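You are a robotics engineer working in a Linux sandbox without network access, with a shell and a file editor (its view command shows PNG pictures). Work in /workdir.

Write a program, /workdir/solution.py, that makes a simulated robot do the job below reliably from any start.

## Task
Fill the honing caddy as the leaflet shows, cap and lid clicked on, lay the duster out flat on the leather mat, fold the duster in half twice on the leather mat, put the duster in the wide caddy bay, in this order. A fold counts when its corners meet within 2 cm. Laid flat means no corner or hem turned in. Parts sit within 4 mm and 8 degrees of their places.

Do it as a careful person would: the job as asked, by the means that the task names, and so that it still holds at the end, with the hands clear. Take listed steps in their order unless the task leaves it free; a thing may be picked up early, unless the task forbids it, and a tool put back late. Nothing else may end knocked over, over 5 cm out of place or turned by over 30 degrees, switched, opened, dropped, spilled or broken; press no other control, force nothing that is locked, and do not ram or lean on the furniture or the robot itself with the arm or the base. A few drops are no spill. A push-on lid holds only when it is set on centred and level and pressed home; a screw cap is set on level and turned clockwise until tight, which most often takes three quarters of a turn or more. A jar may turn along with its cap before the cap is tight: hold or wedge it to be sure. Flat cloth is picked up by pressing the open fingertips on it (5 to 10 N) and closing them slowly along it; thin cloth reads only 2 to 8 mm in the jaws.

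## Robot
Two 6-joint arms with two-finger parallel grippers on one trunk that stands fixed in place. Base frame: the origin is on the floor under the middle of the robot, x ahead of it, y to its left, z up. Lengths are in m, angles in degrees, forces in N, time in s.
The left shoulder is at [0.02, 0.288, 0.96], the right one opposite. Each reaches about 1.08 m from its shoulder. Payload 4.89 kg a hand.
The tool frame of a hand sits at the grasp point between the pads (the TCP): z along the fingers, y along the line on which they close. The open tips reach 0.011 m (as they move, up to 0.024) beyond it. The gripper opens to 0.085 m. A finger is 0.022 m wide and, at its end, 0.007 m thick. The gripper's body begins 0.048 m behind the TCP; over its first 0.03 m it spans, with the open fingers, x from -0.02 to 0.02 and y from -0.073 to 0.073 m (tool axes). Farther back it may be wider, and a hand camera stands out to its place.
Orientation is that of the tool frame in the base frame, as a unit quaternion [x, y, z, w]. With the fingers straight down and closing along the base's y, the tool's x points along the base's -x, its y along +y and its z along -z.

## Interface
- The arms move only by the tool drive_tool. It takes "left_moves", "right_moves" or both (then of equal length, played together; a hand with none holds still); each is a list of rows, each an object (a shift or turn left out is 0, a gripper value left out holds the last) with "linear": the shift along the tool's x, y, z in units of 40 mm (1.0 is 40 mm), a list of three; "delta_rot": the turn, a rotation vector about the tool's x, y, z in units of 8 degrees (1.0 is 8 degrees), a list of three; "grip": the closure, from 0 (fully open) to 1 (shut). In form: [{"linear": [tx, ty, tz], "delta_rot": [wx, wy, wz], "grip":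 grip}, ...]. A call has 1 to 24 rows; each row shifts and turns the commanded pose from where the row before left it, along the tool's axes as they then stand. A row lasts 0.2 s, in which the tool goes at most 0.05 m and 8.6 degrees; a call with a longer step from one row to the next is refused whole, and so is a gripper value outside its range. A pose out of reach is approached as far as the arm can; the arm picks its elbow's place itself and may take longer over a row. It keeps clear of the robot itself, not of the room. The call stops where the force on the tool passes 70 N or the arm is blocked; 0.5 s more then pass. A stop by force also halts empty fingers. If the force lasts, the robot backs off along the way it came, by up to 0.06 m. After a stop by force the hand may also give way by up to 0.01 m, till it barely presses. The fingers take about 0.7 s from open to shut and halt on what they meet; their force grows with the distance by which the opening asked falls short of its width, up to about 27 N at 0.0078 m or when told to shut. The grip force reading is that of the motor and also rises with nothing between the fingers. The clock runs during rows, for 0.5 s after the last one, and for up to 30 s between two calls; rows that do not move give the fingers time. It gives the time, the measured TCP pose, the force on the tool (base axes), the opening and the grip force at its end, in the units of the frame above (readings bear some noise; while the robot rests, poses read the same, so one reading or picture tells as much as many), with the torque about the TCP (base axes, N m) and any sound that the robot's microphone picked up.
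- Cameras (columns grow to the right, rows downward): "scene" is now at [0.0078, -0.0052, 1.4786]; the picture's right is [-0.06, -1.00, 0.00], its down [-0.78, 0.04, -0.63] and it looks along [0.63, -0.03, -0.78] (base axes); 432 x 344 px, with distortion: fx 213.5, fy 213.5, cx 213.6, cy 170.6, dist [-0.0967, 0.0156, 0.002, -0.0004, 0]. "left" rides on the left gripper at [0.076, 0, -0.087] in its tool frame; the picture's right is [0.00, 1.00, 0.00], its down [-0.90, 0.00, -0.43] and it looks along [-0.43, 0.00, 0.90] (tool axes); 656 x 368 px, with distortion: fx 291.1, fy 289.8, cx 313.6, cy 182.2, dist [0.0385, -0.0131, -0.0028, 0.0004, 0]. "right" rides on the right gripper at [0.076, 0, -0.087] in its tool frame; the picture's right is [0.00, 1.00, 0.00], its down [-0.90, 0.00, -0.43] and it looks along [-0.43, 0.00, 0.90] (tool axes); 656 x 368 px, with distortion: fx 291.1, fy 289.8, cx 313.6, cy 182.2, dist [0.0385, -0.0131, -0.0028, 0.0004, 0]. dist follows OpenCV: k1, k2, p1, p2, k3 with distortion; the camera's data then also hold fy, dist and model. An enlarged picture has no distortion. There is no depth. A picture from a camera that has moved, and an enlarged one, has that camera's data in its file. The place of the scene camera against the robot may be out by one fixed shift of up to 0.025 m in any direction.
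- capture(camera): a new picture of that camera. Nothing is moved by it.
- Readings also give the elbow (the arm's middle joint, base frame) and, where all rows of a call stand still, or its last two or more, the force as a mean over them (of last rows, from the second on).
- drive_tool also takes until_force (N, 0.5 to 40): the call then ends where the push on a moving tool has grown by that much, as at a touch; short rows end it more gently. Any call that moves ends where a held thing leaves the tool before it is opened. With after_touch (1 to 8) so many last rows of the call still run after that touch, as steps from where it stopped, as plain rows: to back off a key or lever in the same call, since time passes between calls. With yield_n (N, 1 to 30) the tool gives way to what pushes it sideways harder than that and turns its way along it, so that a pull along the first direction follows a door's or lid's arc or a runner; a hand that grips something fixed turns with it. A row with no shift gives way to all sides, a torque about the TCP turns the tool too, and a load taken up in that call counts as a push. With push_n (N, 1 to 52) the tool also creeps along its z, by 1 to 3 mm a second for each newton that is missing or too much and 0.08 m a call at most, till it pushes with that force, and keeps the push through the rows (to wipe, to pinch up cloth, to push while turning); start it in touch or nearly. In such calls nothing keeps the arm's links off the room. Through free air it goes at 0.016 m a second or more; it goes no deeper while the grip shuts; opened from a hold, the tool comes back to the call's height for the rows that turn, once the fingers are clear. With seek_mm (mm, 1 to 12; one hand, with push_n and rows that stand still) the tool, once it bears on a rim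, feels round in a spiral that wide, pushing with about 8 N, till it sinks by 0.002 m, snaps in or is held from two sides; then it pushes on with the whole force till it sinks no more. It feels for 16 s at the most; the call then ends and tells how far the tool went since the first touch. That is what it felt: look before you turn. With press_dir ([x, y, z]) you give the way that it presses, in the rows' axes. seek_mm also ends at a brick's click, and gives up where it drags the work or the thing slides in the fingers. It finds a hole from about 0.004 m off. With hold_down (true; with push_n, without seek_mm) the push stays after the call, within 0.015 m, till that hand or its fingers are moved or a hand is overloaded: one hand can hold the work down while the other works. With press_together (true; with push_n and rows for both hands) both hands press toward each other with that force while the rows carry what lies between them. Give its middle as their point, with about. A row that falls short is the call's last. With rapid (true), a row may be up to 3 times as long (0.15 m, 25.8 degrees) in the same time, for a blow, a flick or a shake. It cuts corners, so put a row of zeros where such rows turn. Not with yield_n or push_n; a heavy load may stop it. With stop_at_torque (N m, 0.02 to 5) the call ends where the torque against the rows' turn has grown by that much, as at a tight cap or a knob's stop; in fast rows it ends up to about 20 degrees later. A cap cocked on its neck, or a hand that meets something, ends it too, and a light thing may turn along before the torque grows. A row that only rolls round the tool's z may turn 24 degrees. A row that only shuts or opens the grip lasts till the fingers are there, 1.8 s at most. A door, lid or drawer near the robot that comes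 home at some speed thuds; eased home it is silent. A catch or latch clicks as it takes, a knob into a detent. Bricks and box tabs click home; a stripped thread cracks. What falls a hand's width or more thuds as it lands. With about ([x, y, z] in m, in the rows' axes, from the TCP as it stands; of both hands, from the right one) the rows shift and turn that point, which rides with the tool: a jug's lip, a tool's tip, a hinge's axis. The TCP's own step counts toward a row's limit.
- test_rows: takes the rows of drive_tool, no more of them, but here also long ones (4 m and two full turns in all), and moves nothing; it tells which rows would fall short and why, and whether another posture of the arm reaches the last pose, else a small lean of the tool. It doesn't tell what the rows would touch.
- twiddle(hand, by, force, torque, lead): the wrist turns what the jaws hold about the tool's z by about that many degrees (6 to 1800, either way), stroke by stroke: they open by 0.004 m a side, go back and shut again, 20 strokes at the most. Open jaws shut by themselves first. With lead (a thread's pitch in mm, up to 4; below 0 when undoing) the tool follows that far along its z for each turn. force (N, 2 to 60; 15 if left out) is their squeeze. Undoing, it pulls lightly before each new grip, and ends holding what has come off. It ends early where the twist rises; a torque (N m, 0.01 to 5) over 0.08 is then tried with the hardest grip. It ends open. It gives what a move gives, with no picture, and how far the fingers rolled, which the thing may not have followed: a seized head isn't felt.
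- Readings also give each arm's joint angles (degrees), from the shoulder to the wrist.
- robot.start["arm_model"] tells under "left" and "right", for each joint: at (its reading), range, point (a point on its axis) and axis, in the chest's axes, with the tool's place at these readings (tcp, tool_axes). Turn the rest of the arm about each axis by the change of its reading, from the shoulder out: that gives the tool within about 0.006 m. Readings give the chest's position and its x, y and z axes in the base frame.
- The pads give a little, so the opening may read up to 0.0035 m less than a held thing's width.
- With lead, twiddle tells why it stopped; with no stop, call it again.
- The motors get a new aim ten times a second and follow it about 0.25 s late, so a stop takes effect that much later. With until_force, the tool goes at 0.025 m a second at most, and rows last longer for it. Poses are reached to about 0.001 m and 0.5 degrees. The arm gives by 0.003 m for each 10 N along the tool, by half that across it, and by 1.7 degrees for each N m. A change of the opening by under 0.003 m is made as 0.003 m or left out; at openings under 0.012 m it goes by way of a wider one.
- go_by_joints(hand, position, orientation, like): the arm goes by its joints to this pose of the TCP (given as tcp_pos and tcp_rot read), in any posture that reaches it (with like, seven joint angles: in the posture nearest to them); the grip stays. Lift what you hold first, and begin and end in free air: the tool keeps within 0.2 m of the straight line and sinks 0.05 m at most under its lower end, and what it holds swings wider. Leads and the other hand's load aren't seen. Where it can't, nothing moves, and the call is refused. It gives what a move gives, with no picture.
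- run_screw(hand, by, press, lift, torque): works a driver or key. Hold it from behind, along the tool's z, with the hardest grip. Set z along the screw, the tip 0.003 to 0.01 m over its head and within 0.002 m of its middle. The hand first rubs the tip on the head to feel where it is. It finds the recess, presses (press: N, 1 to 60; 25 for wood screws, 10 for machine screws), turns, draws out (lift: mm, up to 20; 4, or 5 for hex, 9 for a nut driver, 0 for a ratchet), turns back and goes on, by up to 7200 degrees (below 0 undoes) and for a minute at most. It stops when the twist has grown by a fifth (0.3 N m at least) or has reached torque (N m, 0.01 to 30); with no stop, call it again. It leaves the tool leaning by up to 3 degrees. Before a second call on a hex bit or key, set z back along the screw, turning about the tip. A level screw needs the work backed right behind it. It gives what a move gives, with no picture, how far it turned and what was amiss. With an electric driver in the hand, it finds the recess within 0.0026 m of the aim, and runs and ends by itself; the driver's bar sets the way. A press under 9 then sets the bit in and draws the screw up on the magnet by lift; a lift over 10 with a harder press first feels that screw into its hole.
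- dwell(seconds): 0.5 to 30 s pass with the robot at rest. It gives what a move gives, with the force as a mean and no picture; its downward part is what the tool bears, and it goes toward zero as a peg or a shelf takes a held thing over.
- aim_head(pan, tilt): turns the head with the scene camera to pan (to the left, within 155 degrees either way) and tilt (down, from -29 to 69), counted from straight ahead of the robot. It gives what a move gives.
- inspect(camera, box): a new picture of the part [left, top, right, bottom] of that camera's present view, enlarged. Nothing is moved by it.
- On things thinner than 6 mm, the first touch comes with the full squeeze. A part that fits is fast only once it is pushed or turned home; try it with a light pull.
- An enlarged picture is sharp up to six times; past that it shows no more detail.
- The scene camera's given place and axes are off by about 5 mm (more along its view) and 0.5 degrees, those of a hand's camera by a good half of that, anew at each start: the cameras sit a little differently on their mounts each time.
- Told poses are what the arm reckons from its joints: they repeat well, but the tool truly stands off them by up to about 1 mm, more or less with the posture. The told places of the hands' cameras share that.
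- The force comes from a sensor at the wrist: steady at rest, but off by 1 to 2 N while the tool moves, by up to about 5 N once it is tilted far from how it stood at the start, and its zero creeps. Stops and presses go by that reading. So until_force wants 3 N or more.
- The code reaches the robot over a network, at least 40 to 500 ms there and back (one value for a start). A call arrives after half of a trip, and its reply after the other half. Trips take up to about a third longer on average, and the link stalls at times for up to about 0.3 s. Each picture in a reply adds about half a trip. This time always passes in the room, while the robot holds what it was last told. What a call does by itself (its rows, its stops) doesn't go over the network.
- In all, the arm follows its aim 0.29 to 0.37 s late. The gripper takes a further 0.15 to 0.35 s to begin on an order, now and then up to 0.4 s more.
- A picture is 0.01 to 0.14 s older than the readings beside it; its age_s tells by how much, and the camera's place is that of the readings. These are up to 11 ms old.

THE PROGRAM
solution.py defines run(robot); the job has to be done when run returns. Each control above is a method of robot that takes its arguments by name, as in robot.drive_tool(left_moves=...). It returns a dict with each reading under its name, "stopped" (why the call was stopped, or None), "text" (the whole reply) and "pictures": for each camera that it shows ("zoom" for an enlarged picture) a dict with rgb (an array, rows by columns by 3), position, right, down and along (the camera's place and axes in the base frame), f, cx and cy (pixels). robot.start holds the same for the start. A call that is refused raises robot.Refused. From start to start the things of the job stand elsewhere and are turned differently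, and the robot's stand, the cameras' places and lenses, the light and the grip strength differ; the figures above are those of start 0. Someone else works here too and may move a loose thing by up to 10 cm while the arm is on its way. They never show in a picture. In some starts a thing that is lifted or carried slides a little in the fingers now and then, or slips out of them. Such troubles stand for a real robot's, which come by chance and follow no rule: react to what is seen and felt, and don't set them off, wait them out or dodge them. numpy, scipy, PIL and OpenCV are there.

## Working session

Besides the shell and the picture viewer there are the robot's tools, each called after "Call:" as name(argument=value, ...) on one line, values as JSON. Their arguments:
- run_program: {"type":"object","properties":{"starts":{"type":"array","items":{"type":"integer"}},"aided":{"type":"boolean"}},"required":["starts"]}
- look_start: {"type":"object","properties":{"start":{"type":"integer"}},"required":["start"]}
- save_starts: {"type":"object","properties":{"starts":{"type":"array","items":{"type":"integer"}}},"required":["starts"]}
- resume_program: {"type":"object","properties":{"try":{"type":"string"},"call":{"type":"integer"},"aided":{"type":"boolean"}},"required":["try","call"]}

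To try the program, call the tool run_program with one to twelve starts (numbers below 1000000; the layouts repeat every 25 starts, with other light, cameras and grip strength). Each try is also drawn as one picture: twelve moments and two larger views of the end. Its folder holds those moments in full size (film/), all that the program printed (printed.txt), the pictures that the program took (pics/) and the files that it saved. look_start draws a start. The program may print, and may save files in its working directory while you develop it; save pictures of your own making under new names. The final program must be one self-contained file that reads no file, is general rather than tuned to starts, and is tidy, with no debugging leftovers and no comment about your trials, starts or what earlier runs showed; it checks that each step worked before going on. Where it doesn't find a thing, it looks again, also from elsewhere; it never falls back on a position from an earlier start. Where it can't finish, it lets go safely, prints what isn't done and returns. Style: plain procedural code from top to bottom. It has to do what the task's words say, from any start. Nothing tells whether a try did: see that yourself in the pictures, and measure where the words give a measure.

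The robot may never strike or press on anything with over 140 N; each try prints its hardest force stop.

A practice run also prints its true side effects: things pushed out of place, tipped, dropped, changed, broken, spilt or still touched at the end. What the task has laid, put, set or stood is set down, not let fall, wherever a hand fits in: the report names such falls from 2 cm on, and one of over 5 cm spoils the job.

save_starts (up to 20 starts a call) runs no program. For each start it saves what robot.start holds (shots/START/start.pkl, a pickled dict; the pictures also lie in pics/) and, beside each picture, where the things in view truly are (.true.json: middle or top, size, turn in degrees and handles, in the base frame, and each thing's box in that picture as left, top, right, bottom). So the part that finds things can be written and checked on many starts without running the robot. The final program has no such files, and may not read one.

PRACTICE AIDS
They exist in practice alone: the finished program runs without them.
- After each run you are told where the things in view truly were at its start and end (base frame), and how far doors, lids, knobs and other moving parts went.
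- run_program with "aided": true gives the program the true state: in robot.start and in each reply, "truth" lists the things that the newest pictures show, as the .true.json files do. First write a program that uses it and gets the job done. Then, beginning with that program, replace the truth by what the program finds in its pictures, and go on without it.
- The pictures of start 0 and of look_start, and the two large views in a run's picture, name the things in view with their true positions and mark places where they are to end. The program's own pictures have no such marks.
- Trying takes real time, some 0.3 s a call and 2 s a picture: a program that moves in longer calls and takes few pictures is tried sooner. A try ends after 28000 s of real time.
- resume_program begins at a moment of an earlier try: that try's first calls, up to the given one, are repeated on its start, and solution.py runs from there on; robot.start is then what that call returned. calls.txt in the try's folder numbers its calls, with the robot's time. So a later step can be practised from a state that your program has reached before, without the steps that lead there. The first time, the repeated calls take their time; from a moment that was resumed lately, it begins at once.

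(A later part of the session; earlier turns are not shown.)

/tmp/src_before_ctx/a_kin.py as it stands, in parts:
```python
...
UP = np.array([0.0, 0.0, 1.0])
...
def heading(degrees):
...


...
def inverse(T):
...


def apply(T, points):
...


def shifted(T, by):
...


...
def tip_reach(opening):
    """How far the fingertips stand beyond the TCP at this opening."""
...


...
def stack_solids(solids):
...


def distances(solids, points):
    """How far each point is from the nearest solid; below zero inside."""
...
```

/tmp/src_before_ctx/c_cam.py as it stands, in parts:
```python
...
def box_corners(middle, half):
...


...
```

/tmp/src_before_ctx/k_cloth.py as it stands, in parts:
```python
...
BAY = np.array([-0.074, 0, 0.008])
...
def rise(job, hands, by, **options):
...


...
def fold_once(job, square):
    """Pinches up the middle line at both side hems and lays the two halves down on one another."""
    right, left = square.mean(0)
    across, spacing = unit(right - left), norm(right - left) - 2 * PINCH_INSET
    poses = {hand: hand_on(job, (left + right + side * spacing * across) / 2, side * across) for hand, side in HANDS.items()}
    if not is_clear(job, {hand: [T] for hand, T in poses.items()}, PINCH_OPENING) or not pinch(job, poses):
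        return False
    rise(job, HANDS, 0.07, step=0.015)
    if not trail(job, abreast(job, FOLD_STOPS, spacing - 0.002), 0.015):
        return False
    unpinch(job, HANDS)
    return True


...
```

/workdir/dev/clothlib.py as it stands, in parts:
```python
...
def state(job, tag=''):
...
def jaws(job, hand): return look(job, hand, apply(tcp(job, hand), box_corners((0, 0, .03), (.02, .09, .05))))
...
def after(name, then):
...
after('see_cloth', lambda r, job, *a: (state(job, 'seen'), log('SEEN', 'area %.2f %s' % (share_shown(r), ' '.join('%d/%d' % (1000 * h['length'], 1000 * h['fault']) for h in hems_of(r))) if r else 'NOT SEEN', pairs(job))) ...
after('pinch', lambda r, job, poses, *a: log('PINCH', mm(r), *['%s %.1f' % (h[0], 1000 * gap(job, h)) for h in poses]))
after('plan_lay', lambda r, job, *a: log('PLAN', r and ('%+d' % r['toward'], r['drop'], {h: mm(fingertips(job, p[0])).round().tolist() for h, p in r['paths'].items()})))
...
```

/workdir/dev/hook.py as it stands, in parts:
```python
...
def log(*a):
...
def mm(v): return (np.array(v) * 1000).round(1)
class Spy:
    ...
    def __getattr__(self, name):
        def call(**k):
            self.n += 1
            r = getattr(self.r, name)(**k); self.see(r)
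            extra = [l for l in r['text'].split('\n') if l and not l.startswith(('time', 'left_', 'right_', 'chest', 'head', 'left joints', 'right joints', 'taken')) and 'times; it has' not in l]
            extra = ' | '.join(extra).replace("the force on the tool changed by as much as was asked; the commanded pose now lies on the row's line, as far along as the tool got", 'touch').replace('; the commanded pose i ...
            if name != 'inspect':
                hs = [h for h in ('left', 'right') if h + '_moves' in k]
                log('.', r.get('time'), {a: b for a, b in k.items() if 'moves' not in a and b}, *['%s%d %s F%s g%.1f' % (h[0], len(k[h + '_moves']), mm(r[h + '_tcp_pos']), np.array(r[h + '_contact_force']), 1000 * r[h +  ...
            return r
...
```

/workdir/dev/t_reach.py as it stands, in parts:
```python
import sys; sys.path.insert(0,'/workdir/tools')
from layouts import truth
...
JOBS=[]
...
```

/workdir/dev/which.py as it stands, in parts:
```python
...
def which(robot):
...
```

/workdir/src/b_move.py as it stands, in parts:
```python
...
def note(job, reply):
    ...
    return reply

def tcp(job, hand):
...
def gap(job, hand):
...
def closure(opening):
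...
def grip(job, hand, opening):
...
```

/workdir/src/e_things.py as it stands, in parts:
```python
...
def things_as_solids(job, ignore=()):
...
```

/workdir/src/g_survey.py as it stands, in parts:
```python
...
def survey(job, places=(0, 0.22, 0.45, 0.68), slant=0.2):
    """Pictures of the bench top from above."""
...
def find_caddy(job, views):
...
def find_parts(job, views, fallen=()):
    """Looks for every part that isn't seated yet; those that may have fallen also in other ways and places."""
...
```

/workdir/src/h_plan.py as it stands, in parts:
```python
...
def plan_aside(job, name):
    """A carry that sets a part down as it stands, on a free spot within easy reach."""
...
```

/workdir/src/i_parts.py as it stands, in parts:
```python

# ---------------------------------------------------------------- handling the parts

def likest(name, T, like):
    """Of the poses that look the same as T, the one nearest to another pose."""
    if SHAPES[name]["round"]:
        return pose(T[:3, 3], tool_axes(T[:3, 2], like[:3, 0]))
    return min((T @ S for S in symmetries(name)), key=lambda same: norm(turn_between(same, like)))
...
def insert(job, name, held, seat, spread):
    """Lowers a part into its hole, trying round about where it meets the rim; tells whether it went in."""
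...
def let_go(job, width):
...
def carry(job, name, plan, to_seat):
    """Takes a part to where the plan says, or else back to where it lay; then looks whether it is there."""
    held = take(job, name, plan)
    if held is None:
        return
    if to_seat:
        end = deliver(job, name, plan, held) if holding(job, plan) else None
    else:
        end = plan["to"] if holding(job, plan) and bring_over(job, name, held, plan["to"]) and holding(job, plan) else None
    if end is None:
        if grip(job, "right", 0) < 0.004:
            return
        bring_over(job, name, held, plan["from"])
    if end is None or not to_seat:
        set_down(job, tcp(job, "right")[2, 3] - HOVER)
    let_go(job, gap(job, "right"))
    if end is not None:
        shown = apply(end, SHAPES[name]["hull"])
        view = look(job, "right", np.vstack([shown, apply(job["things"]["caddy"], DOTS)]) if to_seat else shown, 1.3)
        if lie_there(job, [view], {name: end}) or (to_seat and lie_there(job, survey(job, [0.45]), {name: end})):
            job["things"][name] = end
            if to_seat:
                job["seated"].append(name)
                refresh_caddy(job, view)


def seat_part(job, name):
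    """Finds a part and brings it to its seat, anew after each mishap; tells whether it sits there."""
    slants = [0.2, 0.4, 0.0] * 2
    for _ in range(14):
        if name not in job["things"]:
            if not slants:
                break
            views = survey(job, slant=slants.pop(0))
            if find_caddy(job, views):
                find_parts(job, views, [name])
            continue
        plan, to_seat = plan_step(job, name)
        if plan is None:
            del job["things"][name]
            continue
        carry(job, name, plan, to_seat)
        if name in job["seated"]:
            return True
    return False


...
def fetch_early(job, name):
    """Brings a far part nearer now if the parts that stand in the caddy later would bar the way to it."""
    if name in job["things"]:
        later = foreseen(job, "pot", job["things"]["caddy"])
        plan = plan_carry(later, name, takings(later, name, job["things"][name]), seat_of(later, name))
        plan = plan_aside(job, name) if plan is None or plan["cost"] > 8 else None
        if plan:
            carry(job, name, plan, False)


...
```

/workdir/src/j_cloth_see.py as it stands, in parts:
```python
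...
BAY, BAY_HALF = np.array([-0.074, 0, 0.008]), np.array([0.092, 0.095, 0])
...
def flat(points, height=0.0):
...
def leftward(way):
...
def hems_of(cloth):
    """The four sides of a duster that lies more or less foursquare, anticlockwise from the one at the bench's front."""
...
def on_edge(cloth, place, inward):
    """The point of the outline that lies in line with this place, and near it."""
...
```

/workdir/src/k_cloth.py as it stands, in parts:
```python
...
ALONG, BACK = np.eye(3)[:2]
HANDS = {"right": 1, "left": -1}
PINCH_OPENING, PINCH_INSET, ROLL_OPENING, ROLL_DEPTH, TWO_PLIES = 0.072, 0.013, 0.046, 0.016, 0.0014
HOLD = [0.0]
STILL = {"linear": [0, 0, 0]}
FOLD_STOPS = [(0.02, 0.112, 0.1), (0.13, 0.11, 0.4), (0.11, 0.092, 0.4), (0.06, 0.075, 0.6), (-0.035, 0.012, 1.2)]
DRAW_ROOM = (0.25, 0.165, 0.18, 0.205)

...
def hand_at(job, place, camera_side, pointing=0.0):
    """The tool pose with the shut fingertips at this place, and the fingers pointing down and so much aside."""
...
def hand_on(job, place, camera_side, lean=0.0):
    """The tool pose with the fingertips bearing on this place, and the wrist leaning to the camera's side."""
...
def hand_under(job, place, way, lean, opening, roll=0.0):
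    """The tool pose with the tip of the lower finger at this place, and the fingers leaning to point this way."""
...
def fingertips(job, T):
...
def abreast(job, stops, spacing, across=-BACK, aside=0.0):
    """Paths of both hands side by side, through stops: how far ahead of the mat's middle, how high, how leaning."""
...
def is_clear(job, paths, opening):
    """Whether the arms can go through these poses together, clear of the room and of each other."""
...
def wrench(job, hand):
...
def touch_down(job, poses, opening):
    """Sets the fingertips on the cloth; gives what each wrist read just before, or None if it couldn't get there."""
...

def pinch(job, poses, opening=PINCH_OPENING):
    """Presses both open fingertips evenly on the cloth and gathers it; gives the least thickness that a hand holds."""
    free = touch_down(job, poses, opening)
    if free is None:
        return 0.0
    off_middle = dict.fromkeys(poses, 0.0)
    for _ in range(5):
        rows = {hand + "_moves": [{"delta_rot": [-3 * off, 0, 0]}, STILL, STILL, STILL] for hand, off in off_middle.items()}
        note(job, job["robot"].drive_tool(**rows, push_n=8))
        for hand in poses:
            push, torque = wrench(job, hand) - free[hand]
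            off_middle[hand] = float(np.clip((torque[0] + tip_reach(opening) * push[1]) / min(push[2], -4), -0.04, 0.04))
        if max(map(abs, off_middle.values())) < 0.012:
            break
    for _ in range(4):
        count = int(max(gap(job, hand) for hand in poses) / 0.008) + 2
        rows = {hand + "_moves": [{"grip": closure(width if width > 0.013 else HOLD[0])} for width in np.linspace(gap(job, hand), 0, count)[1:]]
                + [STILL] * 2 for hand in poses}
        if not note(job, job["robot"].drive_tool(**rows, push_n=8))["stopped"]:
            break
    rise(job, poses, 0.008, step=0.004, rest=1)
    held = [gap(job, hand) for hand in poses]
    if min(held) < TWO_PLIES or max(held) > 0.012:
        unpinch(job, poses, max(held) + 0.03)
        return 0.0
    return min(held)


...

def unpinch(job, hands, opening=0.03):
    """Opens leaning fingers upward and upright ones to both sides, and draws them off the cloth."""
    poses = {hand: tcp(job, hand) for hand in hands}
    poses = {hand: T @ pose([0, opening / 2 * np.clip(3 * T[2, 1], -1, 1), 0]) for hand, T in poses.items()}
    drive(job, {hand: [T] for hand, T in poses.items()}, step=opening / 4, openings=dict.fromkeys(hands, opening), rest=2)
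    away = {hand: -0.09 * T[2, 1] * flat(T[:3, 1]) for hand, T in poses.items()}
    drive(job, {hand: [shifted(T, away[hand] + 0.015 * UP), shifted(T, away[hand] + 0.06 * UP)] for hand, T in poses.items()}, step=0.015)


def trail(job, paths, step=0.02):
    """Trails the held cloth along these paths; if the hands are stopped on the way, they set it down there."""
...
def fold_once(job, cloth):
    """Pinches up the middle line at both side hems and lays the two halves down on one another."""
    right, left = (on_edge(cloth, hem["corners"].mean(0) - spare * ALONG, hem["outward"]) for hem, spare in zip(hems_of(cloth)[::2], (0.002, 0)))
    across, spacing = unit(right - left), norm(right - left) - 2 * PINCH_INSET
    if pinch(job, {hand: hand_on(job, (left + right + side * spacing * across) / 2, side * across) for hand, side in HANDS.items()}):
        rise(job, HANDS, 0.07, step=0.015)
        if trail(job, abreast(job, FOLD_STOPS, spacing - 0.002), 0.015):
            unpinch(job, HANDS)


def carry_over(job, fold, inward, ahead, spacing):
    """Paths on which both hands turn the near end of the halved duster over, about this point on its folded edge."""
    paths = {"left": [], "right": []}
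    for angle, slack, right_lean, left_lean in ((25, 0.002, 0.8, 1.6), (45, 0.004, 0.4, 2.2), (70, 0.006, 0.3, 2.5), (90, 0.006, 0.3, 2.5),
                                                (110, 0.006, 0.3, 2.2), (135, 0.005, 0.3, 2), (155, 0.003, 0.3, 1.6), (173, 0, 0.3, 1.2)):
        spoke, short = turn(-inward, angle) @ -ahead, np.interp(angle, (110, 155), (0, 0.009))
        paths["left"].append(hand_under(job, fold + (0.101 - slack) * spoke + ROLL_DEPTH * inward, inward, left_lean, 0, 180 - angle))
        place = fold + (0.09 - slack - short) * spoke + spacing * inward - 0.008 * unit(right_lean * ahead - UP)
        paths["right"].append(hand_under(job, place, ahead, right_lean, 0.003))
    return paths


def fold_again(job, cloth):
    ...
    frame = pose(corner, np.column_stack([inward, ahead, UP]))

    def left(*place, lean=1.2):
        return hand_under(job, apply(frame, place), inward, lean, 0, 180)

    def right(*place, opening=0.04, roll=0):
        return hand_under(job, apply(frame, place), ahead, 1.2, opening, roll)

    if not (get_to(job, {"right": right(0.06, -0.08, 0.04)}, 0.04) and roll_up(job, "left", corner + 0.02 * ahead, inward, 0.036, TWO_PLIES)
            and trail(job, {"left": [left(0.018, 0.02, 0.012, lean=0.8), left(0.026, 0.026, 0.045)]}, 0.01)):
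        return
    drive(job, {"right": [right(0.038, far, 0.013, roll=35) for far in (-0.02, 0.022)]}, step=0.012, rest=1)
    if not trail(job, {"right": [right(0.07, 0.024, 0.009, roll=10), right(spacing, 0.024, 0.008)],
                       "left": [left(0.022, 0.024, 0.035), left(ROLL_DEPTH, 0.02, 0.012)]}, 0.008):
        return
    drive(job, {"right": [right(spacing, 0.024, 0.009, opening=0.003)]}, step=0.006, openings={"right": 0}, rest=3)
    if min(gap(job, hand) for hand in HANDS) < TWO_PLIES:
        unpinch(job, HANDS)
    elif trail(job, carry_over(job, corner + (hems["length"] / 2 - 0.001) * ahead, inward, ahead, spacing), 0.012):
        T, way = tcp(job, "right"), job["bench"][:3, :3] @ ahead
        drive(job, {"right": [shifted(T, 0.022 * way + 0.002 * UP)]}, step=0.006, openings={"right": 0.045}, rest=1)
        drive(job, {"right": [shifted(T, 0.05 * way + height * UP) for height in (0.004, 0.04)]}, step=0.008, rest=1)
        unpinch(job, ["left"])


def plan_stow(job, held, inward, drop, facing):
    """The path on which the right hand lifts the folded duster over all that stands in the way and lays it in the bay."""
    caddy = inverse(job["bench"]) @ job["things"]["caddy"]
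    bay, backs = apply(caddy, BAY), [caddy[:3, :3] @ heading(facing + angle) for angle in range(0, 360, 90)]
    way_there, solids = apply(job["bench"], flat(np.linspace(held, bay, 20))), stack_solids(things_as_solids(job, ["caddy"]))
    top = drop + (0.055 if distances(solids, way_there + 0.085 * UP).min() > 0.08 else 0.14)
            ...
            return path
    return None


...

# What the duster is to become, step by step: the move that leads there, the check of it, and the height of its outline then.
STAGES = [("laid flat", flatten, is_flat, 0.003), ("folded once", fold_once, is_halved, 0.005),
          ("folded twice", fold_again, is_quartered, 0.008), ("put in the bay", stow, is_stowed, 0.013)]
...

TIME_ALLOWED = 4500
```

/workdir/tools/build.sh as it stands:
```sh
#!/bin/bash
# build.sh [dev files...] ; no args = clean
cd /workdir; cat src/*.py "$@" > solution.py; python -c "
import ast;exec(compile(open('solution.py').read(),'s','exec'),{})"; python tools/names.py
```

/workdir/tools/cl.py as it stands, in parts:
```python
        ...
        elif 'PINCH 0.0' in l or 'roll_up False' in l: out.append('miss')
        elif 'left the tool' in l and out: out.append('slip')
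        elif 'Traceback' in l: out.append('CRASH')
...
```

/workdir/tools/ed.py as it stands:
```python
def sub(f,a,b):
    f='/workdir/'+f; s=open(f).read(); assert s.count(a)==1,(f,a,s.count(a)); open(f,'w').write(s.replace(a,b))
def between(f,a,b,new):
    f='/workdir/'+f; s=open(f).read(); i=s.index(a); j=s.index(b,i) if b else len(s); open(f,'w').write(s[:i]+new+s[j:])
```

```bash
cd /workdir; for s in runs/055*; do echo $s; grep -E 'HOLD|EMPTY|GRIP|SEEN|left the tool|CLOTH (lif|str)' $s/log.txt | sed -E 's/\[\[.*\]\] sides \[[^]]*\]//; s/XY.*//; s/ real.*//' | cut -c1-150; done
```

```text
runs/055_start102
#0 HOLD 102 0.0025
#19 EMPTY r g2.3 f0.0 l g1.6 f0.0
#23 SEEN area 0.31 214/55 78/21 113/56 217/55 
#38  GRIP pinched r g2.3 f2.8 F[0.2 0.1 0. ] l g9.6 f18.6 F[ 0.6 -0.7 -0.8] spacing 119.3
#42  CLOTH lifted  0.15 top 295.0
#42  GRIP lifted r g2.3 f2.1 F[0.1 0.1 0. ] l g2.3 f1.9 F[ 0.6 -0.4  0.5] spacing 108.8
#47  CLOTH stretched  0.16 top 284.0
#47  GRIP stretched r g2.3 f2.6 F[-0.1  3.   0.4] l g2.3 f1.2 F[ 0.4 -1.7  0.9] spacing 233.3
#62 SEEN area 0.69 101/7 268/20 246/21 247/8 
#75  GRIP pinched r g3.6 f2.6 F[ 0.4 -0.1  0.6] l g2.3 f24.0 F[0.7 0.3 0. ] spacing 214.4
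#79  CLOTH lifted  0.21 top 199.0
#79  GRIP lifted r g3.2 f2.6 F[0.3 0.6 0.3] l g2.3 f24.1 F[-0.1  0.6  0.2] spacing 203.9
#83  CLOTH stretched  0.14 top 203.0
#83  GRIP stretched r g3.6 f2.8 F[-0.4  2.1  0.4] l g2.3 f23.8 F[-0.6 -1.2  0.9] spacing 234.7
#98 SEEN area 0.88 194/13 243/4 226/11 249/27 
runs/055_start103
#0 HOLD 103 0.003
#19 EMPTY r g1.9 f0.0 l g4.5 f0.1
#23 SEEN area 0.38 140/27 142/30 176/36 193/29 
#37  GRIP pinched r g3.8 f4.5 F[0.1 0.1 0.2] l g2.9 f6.6 F[ 0.1 -0.2 -0.1] spacing 129.0
#41  CLOTH lifted  0.16 top 258.0
#41  GRIP lifted r g3.8 f4.1 F[-0.9 -0.9 -1.1] l g2.9 f7.2 F[-0.8 -2.1  0.2] spacing 122.1
#45  CLOTH stretched  0.17 top 258.0
#45  GRIP stretched r g3.8 f3.9 F[-0.7  1.1 -0.5] l g2.9 f7.2 F[-1.8 -3.4  1.1] spacing 148.8
#60 SEEN area 0.59 113/20 197/19 270/21 219/23 
#69  . 125.3 {'push_n': 8} l12 [680.9 216.6 768.6] F[-0.2  0.3  2.2] g21.8 r12 [818.   94.3 768.6] F[-0.1 -0.3  2.4] g13.1 !! stopped in row 8 (left h
#74  GRIP pinched r g3.2 f2.4 F[-0.4  0.  -0.4] l g2.6 f3.4 F[-0.5 -0.8  0.1] spacing 184.1
#78  CLOTH lifted  0.15 top 209.0
#78  GRIP lifted r g3.2 f3.2 F[-0.6 -1.5 -0.3] l g2.6 f3.6 F[-1.1 -2.3  1. ] spacing 173.7
#82  CLOTH stretched  0.17 top 207.0
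#82  GRIP stretched r g3.2 f2.5 F[-0.4 -0.8 -0.1] l g2.6 f3.9 F[-1.4 -1.7  0.1] spacing 218.7
#97 SEEN area 0.92 219/8 245/24 236/10 236/5 
runs/055_start105
#0 HOLD 105 0.004
#19 EMPTY r g3.6 f0.0 l g3.1 f0.0
#23 SEEN area 0.32 268/96 70/20 131/39 238/96 
#30  . 59.5 {'push_n': 8} l12 [467.3  71.9 759.4] F[ 0.  -0.2  4.9] g64.3 r12 [562.2  -3.4 757.7] F[-0.8 -0.8  2.2] g64.1 !! stopped in row 1 (right h
#35  GRIP pinched r g3.6 f0.6 F[ 0.5  0.5 -1.1] l g10.1 f15.8 F[ 1.2  0.1 -0.2] spacing 121.9
#39  CLOTH lifted  0.15 top 285.0
#39  GRIP lifted r g3.6 f0.1 F[ 0.9 -2.   0. ] l g10.1 f16.5 F[ 1.9 -0.2 -2.1] spacing 112.3
#44  CLOTH stretched  0.17 top 282.0
#44  GRIP stretched r g3.6 f0.0 F[ 0.8 -0.2  0.1] l g10.1 f15.7 F[ 2.  -0.3 -1.5] spacing 235.7
#59 SEEN area 0.40 200/19 25/4 361/101 228/101 
#68  . 148.5 {'push_n': 8} l12 [732.9 297.7 765.6] F[ 0.1 -0.4  4.8] g52.3 r12 [688.5 242.4 764.7] F[0.3 0.1 0.6] g49.7 !! stopped in row 3 (left hand
#73  GRIP pinched r g4.1 f1.5 F[ 0.5  2.9 -0.5] l g3.6 f2.7 F[ 1.1 -3.1 -0.4] spacing 64.7
#77  CLOTH lifted  0.17 top 251.0
#77  GRIP lifted r g3.1 f0.3 F[ 0.4 -1.8 -0.3] l g3.6 f2.0 F[ 1.3 -0.1 -1.3] spacing 56.0
#78  . 166.8 {'until_force': 3} l24 [746.5 210.2 988.8] F[ 0.6 -1.3 -1.1] g3.6 r24 [666.2 126.5 991.4] F[-0.6 -1.9  0.5] g3.1 !! stopped in row 11 (ri
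#81  CLOTH stretched  0.2 top 247.0
#81  GRIP stretched r g3.1 f0.0 F[ 0.9 -1.6  0.7] l g3.6 f2.5 F[ 1.6 -0.3 -1.3] spacing 106.8
#96 SEEN area 0.40 248/16 184/24 223/47 41/12 
runs/055_start106
#0 HOLD 106 0.005
#19 EMPTY r g4.3 f0.1 l g4.9 f0.1
#23 SEEN area 0.43 115/14 156/34 207/38 189/26 
#30  . 48.5 {'push_n': 8} l12 [556.1 -42.6 761.8] F[ 0.2 -0.1  0.2] g58.0 r12 [ 440.5 -105.9  763. ] F[-1.2 -0.6  5.7] g49.9 !! stopped in row 3 (left
#35  GRIP pinched r g4.9 f1.1 F[-0.1 -0.6  0. ] l g4.1 f0.1 F[-0.3  0.3 -0.1] spacing 132.1
#39  CLOTH lifted  0.15 top 210.0
#39  GRIP lifted r g4.9 f0.9 F[-2.4  2.3  0.1] l g4.1 f0.0 F[2.9 1.2 1.4] spacing 122.2
#40  . 64.6 {'until_force': 3} l23 [818.7 139.4 948.9] F[ 3.  -1.2  0.9] g4.1 r23 [668.8 -12.5 949.5] F[-0.5  2.3  0. ] g4.9 !! stopped in row 19 (lef
#43  CLOTH stretched  0.14 top 209.0
#43  GRIP stretched r g4.9 f1.4 F[-1.9  1.3  0. ] l g4.1 f0.0 F[3.1 1.1 1.2] spacing 211.3
#58 SEEN area 0.28 189/28 144/34 223/34 40/14 
#73  GRIP pinched r g10.4 f13.2 F[-0.4 -0.2  0.1] l g4.9 f0.1 F[-0.1 -0.2  0.3] spacing 186.5
#74  . 124.8 {} l16 [648.7  73.2 828.1] F[ 0.4  0.2 -0.3] g4.9 r16 [742.3 -59.8 827.7] F[-0.5  0.3  0. ] g10.4 !! stopped in row 3 (left hand): the he
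#81  CLOTH lifted  0.32 top 53.0
#81  GRIP lifted r g30.4 f0.0 F[ 0.1 -1.1  0. ] l g29.9 f0.0 F[-0.4 -0.4 -0.4] spacing 160.3
#86 SEEN area 0.29 216/12 121/14 230/18 43/7 
runs/055_start107
#0 HOLD 107 0.006
#19 EMPTY r g6.3 f0.1 l g6.3 f0.1
#23 SEEN area 0.38 119/13 143/23 183/40 182/32 
#34  GRIP pinched r g5.9 f1.3 F[ 0.1 -0.4 -0.6] l g4.4 f0.4 F[ 0.  -0.3  0.6] spacing 123.1
#38  CLOTH lifted  0.17 top 213.0
#38  GRIP lifted r g5.9 f0.2 F[-1.4  0.1 -1.2] l g4.4 f0.0 F[-0.1  0.6  1.5] spacing 113.3
#39  . 81.3 {'until_force': 3} l24 [714.1 176.1 948.9] F[0.1 0.6 1.4] g6.7 r24 [564.4  26.4 950.4] F[-0.8  2.3 -0.1] g5.9 !! stopped in row 20 (left h
#42  CLOTH stretched  0.17 top 207.0
#42  GRIP stretched r g5.9 f0.4 F[-2.3  1.1 -0.1] l g6.7 f0.1 F[-0.1  0.3  1.2] spacing 209.3
#57 SEEN area 0.27 174/10 178/19 0/3 186/66 
#69  GRIP pinched r g6.7 f3.7 F[-1.5 -0.6  0.1] l g5.9 f0.1 F[-0.2 -0.4  0.5] spacing 114.9
#73  CLOTH lifted  0.14 top 228.0
#73  GRIP lifted r g5.9 f1.6 F[-0.5  0.4 -1.3] l g5.9 f0.1 F[0.6 0.4 1.6] spacing 104.7
#78  CLOTH stretched  0.14 top 217.0
#78  GRIP stretched r g5.9 f1.6 F[-2.5  1.1 -0.3] l g5.9 f0.1 F[-0.6 -0.5  1.8] spacing 236.2
#93 SEEN area 0.29 154/24 50/6 145/14 169/74 
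```

```bash
cd /workdir
cat > /tmp/e.py <<'E'
import sys; sys.path.insert(0,'/workdir/tools')
from ed import *
f='src/k_cloth.py'
sub(f,'HOLD = [0.0]\n','')
sub(f,'PINCH_OPENING, PINCH_INSET, ROLL_OPENING, ROLL_DEPTH, TWO_PLIES = 0.072, 0.013, 0.046, 0.016, 0.0014',
 'PINCH_OPENING, PINCH_INSET, CREASE_OPENING, ROLL_OPENING, ROLL_DEPTH = 0.072, 0.013, 0.042, 0.046, 0.016\nLOOSE, THINNEST = 0.008, 0.0014\nTIME_ALLOWED = 4500')
sub(f,'\n\nTIME_ALLOWED = 4500\n','')
sub(f,'FOLD_STOPS = [(0.02, 0.112, 0.1), (0.13, 0.11, 0.4), (0.11, 0.092, 0.4), (0.06, 0.075, 0.6), (-0.035, 0.012, 1.2)]',
      'FOLD_STOPS = [(0.02, 0.13, 0.1), (0.13, 0.128, 0.4), (0.11, 0.11, 0.4), (0.055, 0.09, 0.6), (-0.052, 0.012, 1.2)]')
between(f,'def pinch(','def unpinch(','''def clamp(job, hands, squeeze):
    """Shuts the jaws only till they hold the cloth with this force, so as not to crush its plies together; tells whether all do."""
    loose = list(hands)
    for width in (LOOSE, 0.005, 0.003, 0.0):
        if width < LOOSE:
            note(job, job["robot"].drive_tool(**{hand + "_moves": [{"grip": closure(width)}, STILL] for hand in loose}))
        loose = [hand for hand in hands if job["now"][hand + "_grasp_force"] < squeeze or gap(job, hand) > LOOSE + 0.001]
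        if not loose:
            break
    held = [gap(job, hand) for hand in hands]
    if min(held) < THINNEST or max(held) > 0.012:
        unpinch(job, hands, max(held) + 0.03)
        return False
    return True


def pinch(job, poses, opening=PINCH_OPENING, squeeze=2.0):
    """Presses both open fingertips evenly on the cloth and gathers it; tells whether each hand holds some."""
    free = touch_down(job, poses, opening)
    if free is None:
        return False
    uneven = dict.fromkeys(poses, 0.0)
    for _ in range(5):
        rows = {hand + "_moves": [{"delta_rot": [-0.12 * share, 0, 0]}, STILL, STILL, STILL] for hand, share in uneven.items()}
        note(job, job["robot"].drive_tool(**rows, push_n=8))
        for hand in poses:
            push, torque = wrench(job, hand) - free[hand]
            uneven[hand] = float(np.clip((torque[0] + tip_reach(opening) * push[1]) / min(push[2], -4) / (opening / 2 + 0.004), -1, 1))
        if max(map(abs, uneven.values())) < 0.3:
            break
    for _ in range(4):
        count = int(max(gap(job, hand) for hand in poses) / 0.008) + 2
        rows = {hand + "_moves": [{"grip": closure(width)} for width in np.linspace(gap(job, hand), LOOSE, count)[1:]] + [STILL] * 2
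                for hand in poses}
        if not note(job, job["robot"].drive_tool(**rows, push_n=8))["stopped"]:
            break
    rise(job, poses, 0.003)
    return clamp(job, poses, squeeze)


def roll_up(job, hand, place, inward, run):
    """Rolls all plies of a folded edge up into the jaws; tells whether they hold it."""
    if not touch_down(job, {hand: hand_on(job, place, -HANDS[hand] * leftward(inward))}, ROLL_OPENING):
        return False
    step = (run / 9 / 0.04 * job["bench"][:3, :3] @ inward @ tcp(job, hand)[:3, :3]).tolist()
    rows = [{"linear": step, "grip": closure(width)} for width in np.minimum(np.linspace(0.078, 0.014, 9), ROLL_OPENING)]
    note(job, job["robot"].drive_tool(**{hand + "_moves": [STILL] * 2 + rows + [STILL]}, push_n=6))
    rise(job, [hand], 0.005)
    grip(job, hand, LOOSE)
    return clamp(job, [hand], 1.0)


''')
sub(f,'''hem["corners"].mean(0) - spare * ALONG, hem["outward"]) for hem, spare in zip(hems_of(cloth)[::2], (0.002, 0)))''','''hem["corners"].mean(0), hem["outward"]) for hem in hems_of(cloth)[::2])''')
sub(f,'''    if pinch(job, {hand: hand_on(job, (left + right + side * spacing * across) / 2, side * across) for hand, side in HANDS.items()}):
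        rise(job, HANDS, 0.07, step=0.015)
        if trail(job, abreast(job, FOLD_STOPS, spacing - 0.002), 0.015):
            unpinch(job, HANDS)
''','''    poses = {hand: hand_on(job, (left + right + side * spacing * across) / 2, side * across) for hand, side in HANDS.items()}
    paths = {hand: [shifted(poses[hand], 0.08 * UP)] + path for hand, path in abreast(job, FOLD_STOPS, spacing - 0.002).items()}
    if pinch(job, poses, CREASE_OPENING, 1.0) and trail(job, paths, 0.015):
        unpinch(job, HANDS)
''')
sub(f,'''        paths["left"].append(hand_under(job, fold + (0.101 - slack) * spoke + ROLL_DEPTH * inward, inward, left_lean, 0, 180 - angle))
        place = fold + (0.09''','''        hub = fold + 0.004 * angle / 180 * inward
        paths["left"].append(hand_under(job, hub + (0.101 - slack) * spoke + ROLL_DEPTH * inward, inward, left_lean, 0, 180 - angle))
        place = hub + (0.09''')
sub(f,'inward, 0.036, TWO_PLIES)','inward, 0.036)')
sub(f,'''openings={"right": 0}, rest=3)
    if min(gap(job, hand) for hand in HANDS) < TWO_PLIES:
        unpinch(job, HANDS)
    elif trail(job, carry_over(job, corner + (hems["length"] / 2 - 0.001) * ahead, inward, ahead, spacing), 0.012):''','''openings={"right": LOOSE}, rest=3)
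    paths = carry_over(job, corner + (hems["length"] / 2 - 0.001) * ahead, inward, ahead, spacing)
    if clamp(job, HANDS, 1.0) and trail(job, paths, 0.012):''')
between(f,'def plan_stow(','# What the duster is to become','''def plan_stow(job, held, inward):
    """The path on which the right hand lifts the folded duster over all that stands in the way and trails it out in the bay."""
    caddy = inverse(job["bench"]) @ job["things"]["caddy"]
    bay, backs = apply(caddy, BAY), [caddy[:3, :3] @ heading(angle) for angle in range(0, 360, 90)]
    way_there, solids = apply(job["bench"], flat(np.linspace(held, bay, 20))), stack_solids(things_as_solids(job, ["caddy"]))
    top = 0.157 if distances(solids, way_there + 0.085 * UP).min() > 0.08 else 0.242
    for back, least in itertools.product(sorted(backs, key=lambda back: -back @ inward), (0, 0.2, 0.4, 0.6, 0.8)):
        stops = [(held + far * inward, inward, height, lean) for far, height, lean in ((0, 0.03, 0.2), (0.02, 0.082, 0.1), (0.03, top, 0))]
        stops += [(bay + far * back, back, height, lean) for far, height, lean in [(0.04, top, 0.1)] + STOW_STOPS]
        path = [hand_at(job, flat(place, height), -leftward(way), max(lean, least) * way) for place, way, height, lean in stops]
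        away = shifted(path[-1], job["bench"][:3, :3] @ flat(-0.025 * back, 0.02))
        if is_clear(job, {"right": path}, 0.0) and is_clear(job, {"right": [away]}, 0.03):
            return path
    return None


def stow(job, cloth):
    """Takes the folded duster by the middle of its last fold and lays it in the caddy's wide bay."""
    find_caddy(job, survey(job, [apply(inverse(job["bench"]), job["things"]["caddy"][:3, 3])[0]]))
    fold = hems_of(cloth)[0]
    inward = -fold["outward"]
    place = on_edge(cloth, fold["corners"].mean(0), inward)
    path = plan_stow(job, place + ROLL_DEPTH * inward, inward)
    if path and roll_up(job, "right", place, inward, 0.03) and trail(job, {"right": path}, 0.015):
        unpinch(job, ["right"])
        job["cloth near"] = apply(inverse(job["bench"]) @ job["things"]["caddy"], box_corners(BAY, BAY_HALF))


''')
sub(f,'DRAW_ROOM =','STOW_STOPS = [(0.078, 0.134, 0.15), (0.06, 0.106, 0.15), (0.02, 0.082, 0.3), (-0.03, 0.05, 0.45), (-0.057, 0.022, 0.55)]\nDRAW_ROOM =')
E
python /tmp/e.py; sed -n '/fetch_early bottle/,+45p' runs/051_start74/log.txt | cut -c1-250; cat dev/t_reach.py
```

```text
#75 > fetch_early bottle
#75  > take bottle
#76   . 117.3 {'rapid': True} r15 [1116.5 -271.2  860.1] F[-0.4  1.2  4.7] g56.0 
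#78   . 118.3 {} r1 [1115.3 -272.4  850.7] F[-1.   1.   3.8] g56.0 
#79   . 121.2 {'until_force': 5} r11 [1114.9 -271.2  799.8] F[-0.2  1.4  4.1] g56.0 
#80   . 123.2 {} r2 [1114.8 -271.3  799.9] F[-0.2  1.4  4.5] g43.5 
#81   . 124.7 {} r4 [1115.  -271.5  850.2] F[-0.6  0.6  3.2] g31.9 !! stopped in row 4 (right hand): the held thing left the tool
#81  < take ok 
#82  . 125.7 {} r2 [1115.  -271.4  850.6] F[-0.6  0.8  3.4] g10.4 
#83  . 127.0 {} r3 [1116.2 -270.   850.2] F[-3.3  2.8 19.5] g10.4 
#83  !! travel failed right [1116.5 -271.7  837.9]
#83  > set_down
#84   . 128.0 {'until_force': 3} r24 [1117.  -271.   849.8] F[-1.3  1.7  5.3] g10.4 !! stopped in row 2 (right hand): touch
#85   . 129.1 {'until_force': 3} r24 [1116.1 -271.3  849.9] F[-0.5  1.8  4.2] g10.4 !! stopped in row 2 (right hand): touch
#85  < set_down None 
#86  . 129.9 {} r1 [1116.1 -271.4  850. ] F[-0.8  0.8  3.9] g10.4 
#87  . 131.3 {} r2 [1116.1 -271.4  850. ] F[-0.6  0.7  3.7] g15.7 
#88  . 133.0 {} r5 [1116.6 -271.5  909.6] F[-0.4  1.2  3.1] g15.7 
#88 < fetch_early None 
#88 > seat_part fine slip stone
#88  < plan_step True cost 1.8 38/b83/r-82 -> 52/b47/r45 
#88  > take fine slip stone
#89   . 138.7 {'rapid': True} r24 [639.6 -43.6 831. ] F[-0.8 -1.4  0. ] g25.5 
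#91   . 139.7 {} r1 [639.  -41.1 819.7] F[-1.1 -0.8  0.5] g25.5 
#92   . 142.6 {'until_force': 5} r11 [639.8 -41.4 768.6] F[-1.  -1.4  0.4] g25.5 
#93   . 144.0 {} r2 [639.8 -41.4 768.7] F[-0.6 -1.1  0.5] g13.3 
#94   . 145.4 {} r4 [639.7 -41.7 817.7] F[-0.9 -1.7 -0.3] g12.8 
#94  < take ok 
#95  . 151.0 {} r24 [ 969.8 -233.3  856.5] F[-1.  -1.2  1.2] g12.8 
#96   fit held_as_seen fine slip stone [ 0.2 -0.6  0.7] [-0. -0.  0.] match 0.82 seen 0.61
#96   fit held_as_seen fine slip stone [ 5.  -5.4  8.7] [-4.1 -4.   0.1] match 0.64 seen 0.52
#96  < held_as_seen [0. 0. 0.] [0. 0. 0.]TRUE off [ 0.3 -0.4 -0.1] tilt 179 
#96  < caddy_by_dots 2 dots [-0.5 -0.  -0.1] [0. 0. 0.] 
#96  > insert fine slip stone
#97   . 152.0 {} r1 [ 969.8 -232.2  848.5] F[-0.5 -1.1  1.9] g12.8 
#98   . 152.9 {} r1 [ 970.8 -232.4  848.4] F[-1.1 -1.   1.6] g12.8 
#99   . 153.7 {} r1 [ 969.7 -231.4  847.1] F[-1.2 -0.8  1.3] g12.8 
#100   . 157.0 {'until_force': 4} r13 [ 970.3 -231.4  817.7] F[-1.1 -0.9  4.4] g12.8 
#100  < insert True 
#101  . 157.8 {} r1 [ 970.2 -231.3  817.6] F[-1.  -1.2  4.7] g12.8 
#102  . 159.1 {} r2 [ 969.9 -231.4  816.5] F[-1.9 -1.   1.2] g18.0 
#103  . 160.9 {} r6 [ 969.8 -231.5  876.6] F[-1.2 -0.5  1.2] g18.0 
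#104  fit lie_there fine slip stone [ 2.5 -2.1 -1.4] [0.1 0.  0. ] match 0.89 seen 0.69
#104  < caddy_by_dots 1 dots [0.2 0.1 0. ] [ 0.  0. -0.] 
#104  fit lie_there caddy [0. 0. 0.] [0. 0. 0.] match 0.00 seen 0.00
#104  fit lie_there coarse bench stone [ 0.4  0.1 -0.1] [0.  0.  0.2] match 0.86 seen 0.34
import sys; sys.path.insert(0,'/workdir/tools')
from layouts import truth
from data import *
globals().update(lib())
JOBS=[]
for s in range(25):
    T=truth(s); B=pose(np.array(T['leather mat']['top'])-.003*UP,turn(UP,-45)); c=T['honing caddy']
    job={'bench':B,'things':{'mat':B,'caddy':pose(np.array(c['centre'])-.015*UP,turn(UP,c['yaw']))},'heap':[]}
    for n in SEATS: job['things'][n]=seat_of(job,n)
    JOBS.append(job)
if __name__=='__main__':
  for name,stops in (('neat',[(0,.21,.7),(-0.17, 0.18, 0.5), (-0.16, 0.15, 0.5), (-0.03, 0.045, 1.0), (0.033, 0.025, 1.3), (0.028, 0.011, 1.3)]),('rough',[(0,.26,.7),(0.13, 0.24, 1.0), (0.12, 0.19, 1.0), (-0.01, 0.07, 0.7), (-0.1, 0.02, 0.5)]),('fold',[(0,.003,0),(0.02, 0.115, 0.2), (0.09, 0.115, 0.5), (0.04, 0.075, 0.7), (-0.04, 0.012, 1.2)])):
    for sp in (.15,.18,.21,.23): print(name,sp,[sum(is_clear(j,abreast(j,[s],sp),.03) for j in JOBS) for s in stops])
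```

```bash
cd /workdir; grep -n 'heap' src/[efg]*.py | cut -c1-160; for f in runs/0[0-5]*/log.txt; do awk -v f=$f '/CADDY|SEEN|CLOTH/{exit} /left the tool/{print f, $0; getline; getline; print "     ", $0}' $f; done | cut -c1-170 | head -30
```

```text
src/e_things.py:89:    return stack_solids(room + things_as_solids(job, ignore) + ([] if "duster" in ignore else job["heap"]))
src/g_survey.py:36:    heap, bench = job["heap"], job["bench"]
src/g_survey.py:38:    job["heap"] = [block(bench, FREE_TOP[0], np.array(FREE_TOP[1]) + 0.11 * UP)]
src/g_survey.py:41:    job["heap"] = heap
src/g_survey.py:70:def note_heap(job, view):
src/g_survey.py:76:    job["heap"] = [block(job["bench"], [*strip.min(0)[:2], 0], [*strip.max(0)[:2], 0.05]) for strip in strips]
src/g_survey.py:118:            note_heap(job, views[0])
src/g_survey.py:122:    return bool(job["heap"])
runs/016_start43/log.txt #192  . 312.4 {} r14 [ 814.3 -149.   862. ] F[ 0.6  0.4 -0.6] g0.0 !! stopped in row 6 (right hand): the held thing left the tool
      #192  > survey
runs/016_start44/log.txt #160   . 246.7 {} r4 [ 937.9 -582.1  850.7] F[ 0.7 -0.7 -0.6] g23.3 !! stopped in row 4 (right hand): the held thing left the tool
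      #160  > survey
runs/050_start64/log.txt #166   . 253.7 {} r4 [ 565.4 -135.8  838.7] F[-0.1 -1.1 -0.3] g32.8 !! stopped in row 4 (right hand): the held thing left the tool
      #166  > survey
runs/050_start65/log.txt #218   . 340.9 {} r4 [ 915.5 -704.1  816.3] F[-0.6 -2.3 -2.2] g33.6 !! stopped in row 4 (right hand): the held thing left the tool
      #218  > survey
runs/050_start72/log.txt #344  . 592.1 {} r15 [ 564.8 -163.2  803.2] F[ 0.6  1.1 -1.4] g32.9 !! stopped in row 15 (right hand): the held thing left the tool
      #345   . 593.5 {} r2 [ 564.2 -163.2  786.5] F[ 0.4  1.4 -1.7] g0.0 
runs/050_start72/log.txt #651   . 1167.9 {'until_force': 10} r10 [ 992.  -279.1  833.5] F[ 0.5  1.5 -1.7] g0.0 !! stopped in row 6 (right hand): the held thing left the t
      #652  . 1169.4 {} r3 [ 992.  -279.1  845.7] F[ 0.4  1.3 -2. ] g0.0 
runs/051_start74/log.txt #81   . 124.7 {} r4 [1115.  -271.5  850.2] F[-0.6  0.6  3.2] g31.9 !! stopped in row 4 (right hand): the held thing left the tool
      #82  . 125.7 {} r2 [1115.  -271.4  850.6] F[-0.6  0.8  3.4] g10.4 
runs/051_start80/log.txt #69   . 107.0 {} r4 [1045.6 -341.8  838.2] F[-0.4 -0.2 -0.8] g25.0 !! stopped in row 4 (right hand): the held thing left the tool
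      #70  . 108.2 {} r2 [1045.6 -341.8  838.3] F[-0.7  0.1 -0.6] g0.0 
```

```bash
cd /workdir; cat > /tmp/e.py <<'E'
import sys; sys.path.insert(0,'/workdir/tools')
from ed import *
f='src/i_parts.py'
sub(f,'''        if grip(job, "right", 0) < 0.004:
            return
''','''        if "left the tool" in job["now"]["text"] or grip(job, "right", 0) < 0.004:
            let_go(job, plan["opening"])
            return
''')
sub(f,'''def seat_part(job, name):''','''def find_again(job, name, slant):
    views = survey(job, slant=slant)
    if find_caddy(job, views):
        find_parts(job, views, [name])


def put_aside(job, name):
    """Sets a part down on a free spot within easy reach, if there is one; anew after each mishap."""
    for slant in SLANTS:
        plan = name in job["things"] and plan_aside(job, name)
        if plan:
            carry(job, name, plan, False)
        if name in job["things"]:
            break
        find_again(job, name, slant)


def seat_part(job, name):''')
sub(f,'''    slants = [0.2, 0.4, 0.0] * 2
''','''    slants = SLANTS * 2
''')
sub(f,'''            views = survey(job, slant=slants.pop(0))
            if find_caddy(job, views):
                find_parts(job, views, [name])
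            continue''','''            find_again(job, name, slants.pop(0))
            continue''')
sub(f,'''        plan = plan_aside(job, name) if plan is None or plan["cost"] > 8 else None
        if plan:
            carry(job, name, plan, False)
''','''        if plan is None or plan["cost"] > 8:
            put_aside(job, name)
''')
sub(f,'''        plan = plan_aside(job, name)
        if plan:
            carry(job, name, plan, False)
    job["heap"] = heap''','''        put_aside(job, name)
    job["heap"] = heap''')
sub(f,'''handling the parts

''','''handling the parts

SLANTS = [0.2, 0.4, 0.0]


''')
sub('dev/clothlib.py',"after('pinch', lambda r, job, poses, *a: log('PINCH', mm(r), *['%s %.1f' % (h[0], 1000 * gap(job, h)) for h in poses]))",
"after('clamp', lambda r, job, poses, *a: log('PINCH', 'ok' if r else 0.0, *['%s%.1f/%.0fN' % (h[0], 1000 * gap(job, h), job['now'][h + '_grasp_force']) for h in poses]))")
sub('dev/hook.py',"F%s g%.1f' %","F%s g%.1f/%.1f' %")
sub('dev/hook.py',"1000 * r[h + '_finger_gap'])","1000 * r[h + '_finger_gap'], r[h + '_grasp_force'])")
sub('tools/cl.py',"elif 'left the tool' in l and out:","elif 'left the tool' in l and out and 'push_n' not in l:")
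E
python /tmp/e.py
cat > dev/full.py <<'E'
_fill = fill_caddy
def fill_caddy(job):
    r = _CADDY and _fill(job); log('CADDY', r, 'real', round(time.time() - _t0)); return True
_CAP = 2400; _CADDY = False
_flatten = STAGES[0][1]
def flatten(job, cloth):
    global TIME_ALLOWED
    if time.time() - _t0 > _CAP: TIME_ALLOWED = 0; return log('CAP')
    _flatten(job, cloth)
STAGES[0] = (STAGES[0][0], flatten, *STAGES[0][2:])
_trail = trail
def trail(job, paths, step=.02):
    by = sys._getframe(1).f_code.co_name
    if by == 'fold_once': jaws(job, 'left'); jaws(job, 'right')
    if by != 'stow': return _trail(job, paths, step)
    for tag, part in (('held', slice(0, 4)), ('hangs', slice(4, 7)), ('half', slice(7, None))):
        jaws(job, 'right'); state(job, tag)
        if not _trail(job, {'right': paths['right'][part]}, step): return False
    return True
_tend = tend_duster
def tend_duster(job):
    while True:
        done = _tend(job); log('TENDED', done)
        if done < 4 or time.time() - _t0 > _CAP: return done
E
tools/build.sh dev/hook.py dev/clothlib.py dev/full.py
cat > /tmp/t.py <<'E'
import sys; sys.path.insert(0,'/workdir/dev')
from t_reach import *
print('fold',[sum(is_clear(j,abreast(j,[s],.217),.0) for j in JOBS) for s in FOLD_STOPS])
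for k,j in enumerate(JOBS):
    p=plan_stow(j,np.array([-.005,.016,.008]),np.array([0,1.,0])); B=inverse(j['bench'])
    print(k,(apply(B@j['things']['caddy'],BAY)*1000).round()[:2],p and [(B@p[i])[:2,2].round(2).tolist() for i in (2,4,-1)],p and round(fingertips(j,p[2])[2],2),end=' | ' if k%2==0 else '\n')
E
python /tmp/t.py
```

```text
undefined ['SNAP'] unused ['U', 'V', '__getattr__', '__init__', 'optimize', 'resumed', 'see']
fold [25, 25, 25, 25, 25]
0 [292. -95.] [[0.0, 0.0], [-0.01, 0.15], [-0.03, 0.48]] 0.16 | 1 [ 287. -133.] [[0.0, 0.0], [0.0, 0.15], [0.0, 0.48]] 0.16
2 [464. -99.] [[0.0, 0.37], [0.01, 0.37], [0.01, 0.48]] 0.24 | 3 [ 306. -120.] [[0.0, 0.2], [0.01, 0.2], [0.02, 0.48]] 0.16
4 [ 299. -130.] [[0.0, 0.0], [-0.01, 0.15], [-0.03, 0.48]] 0.16 | 5 [ 286. -120.] [[0.0, 0.2], [0.0, 0.2], [0.0, 0.48]] 0.16
6 [ 283. -102.] [[0.0, 0.0], [-0.01, 0.15], [-0.03, 0.48]] 0.16 | 7 [ 286. -121.] [[0.0, 0.0], [0.0, 0.15], [0.0, 0.48]] 0.16
8 [ 279. -117.] [[0.0, 0.0], [0.0, 0.15], [0.0, 0.48]] 0.16 | 9 [ 283. -122.] [[0.0, 0.2], [-0.0, 0.2], [-0.01, 0.48]] 0.16
10 [283. -83.] [[0.0, 0.2], [0.01, 0.2], [0.03, 0.48]] 0.16 | 11 [ 275. -103.] [[0.0, 0.0], [0.01, 0.15], [0.03, 0.48]] 0.16
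12 [ 276. -131.] [[0.0, 0.0], [-0.01, 0.15], [-0.02, 0.48]] 0.16 | 13 [ 285. -101.] [[0.0, 0.0], [0.0, 0.15], [0.01, 0.48]] 0.16
14 [302. -90.] [[0.0, 0.0], [0.01, 0.15], [0.03, 0.48]] 0.16 | 15 [ 284. -106.] [[0.0, 0.0], [0.01, 0.15], [0.03, 0.48]] 0.16
16 [ 299. -106.] [[0.0, 0.0], [0.0, 0.15], [0.01, 0.48]] 0.16 | 17 [280. -85.] [[0.0, 0.0], [0.01, 0.15], [0.04, 0.48]] 0.16
18 [ 286. -120.] [[0.0, 0.0], [0.0, 0.15], [0.0, 0.48]] 0.16 | 19 [ 292. -113.] [[0.0, 0.0], [-0.01, 0.15], [-0.03, 0.48]] 0.16
20 [ 283. -135.] [[0.0, 0.2], [0.0, 0.2], [0.0, 0.48]] 0.16 | 21 [291. -88.] [[0.0, 0.2], [0.01, 0.2], [0.03, 0.48]] 0.16
22 [ 280. -129.] [[0.0, 0.0], [-0.0, 0.15], [-0.01, 0.48]] 0.16 | 23 [ 292. -122.] [[0.0, 0.0], [-0.01, 0.15], [-0.02, 0.48]] 0.16
24 [ 287. -120.] [[0.0, 0.2], [0.0, 0.2], [0.0, 0.48]] 0.16 | 
```

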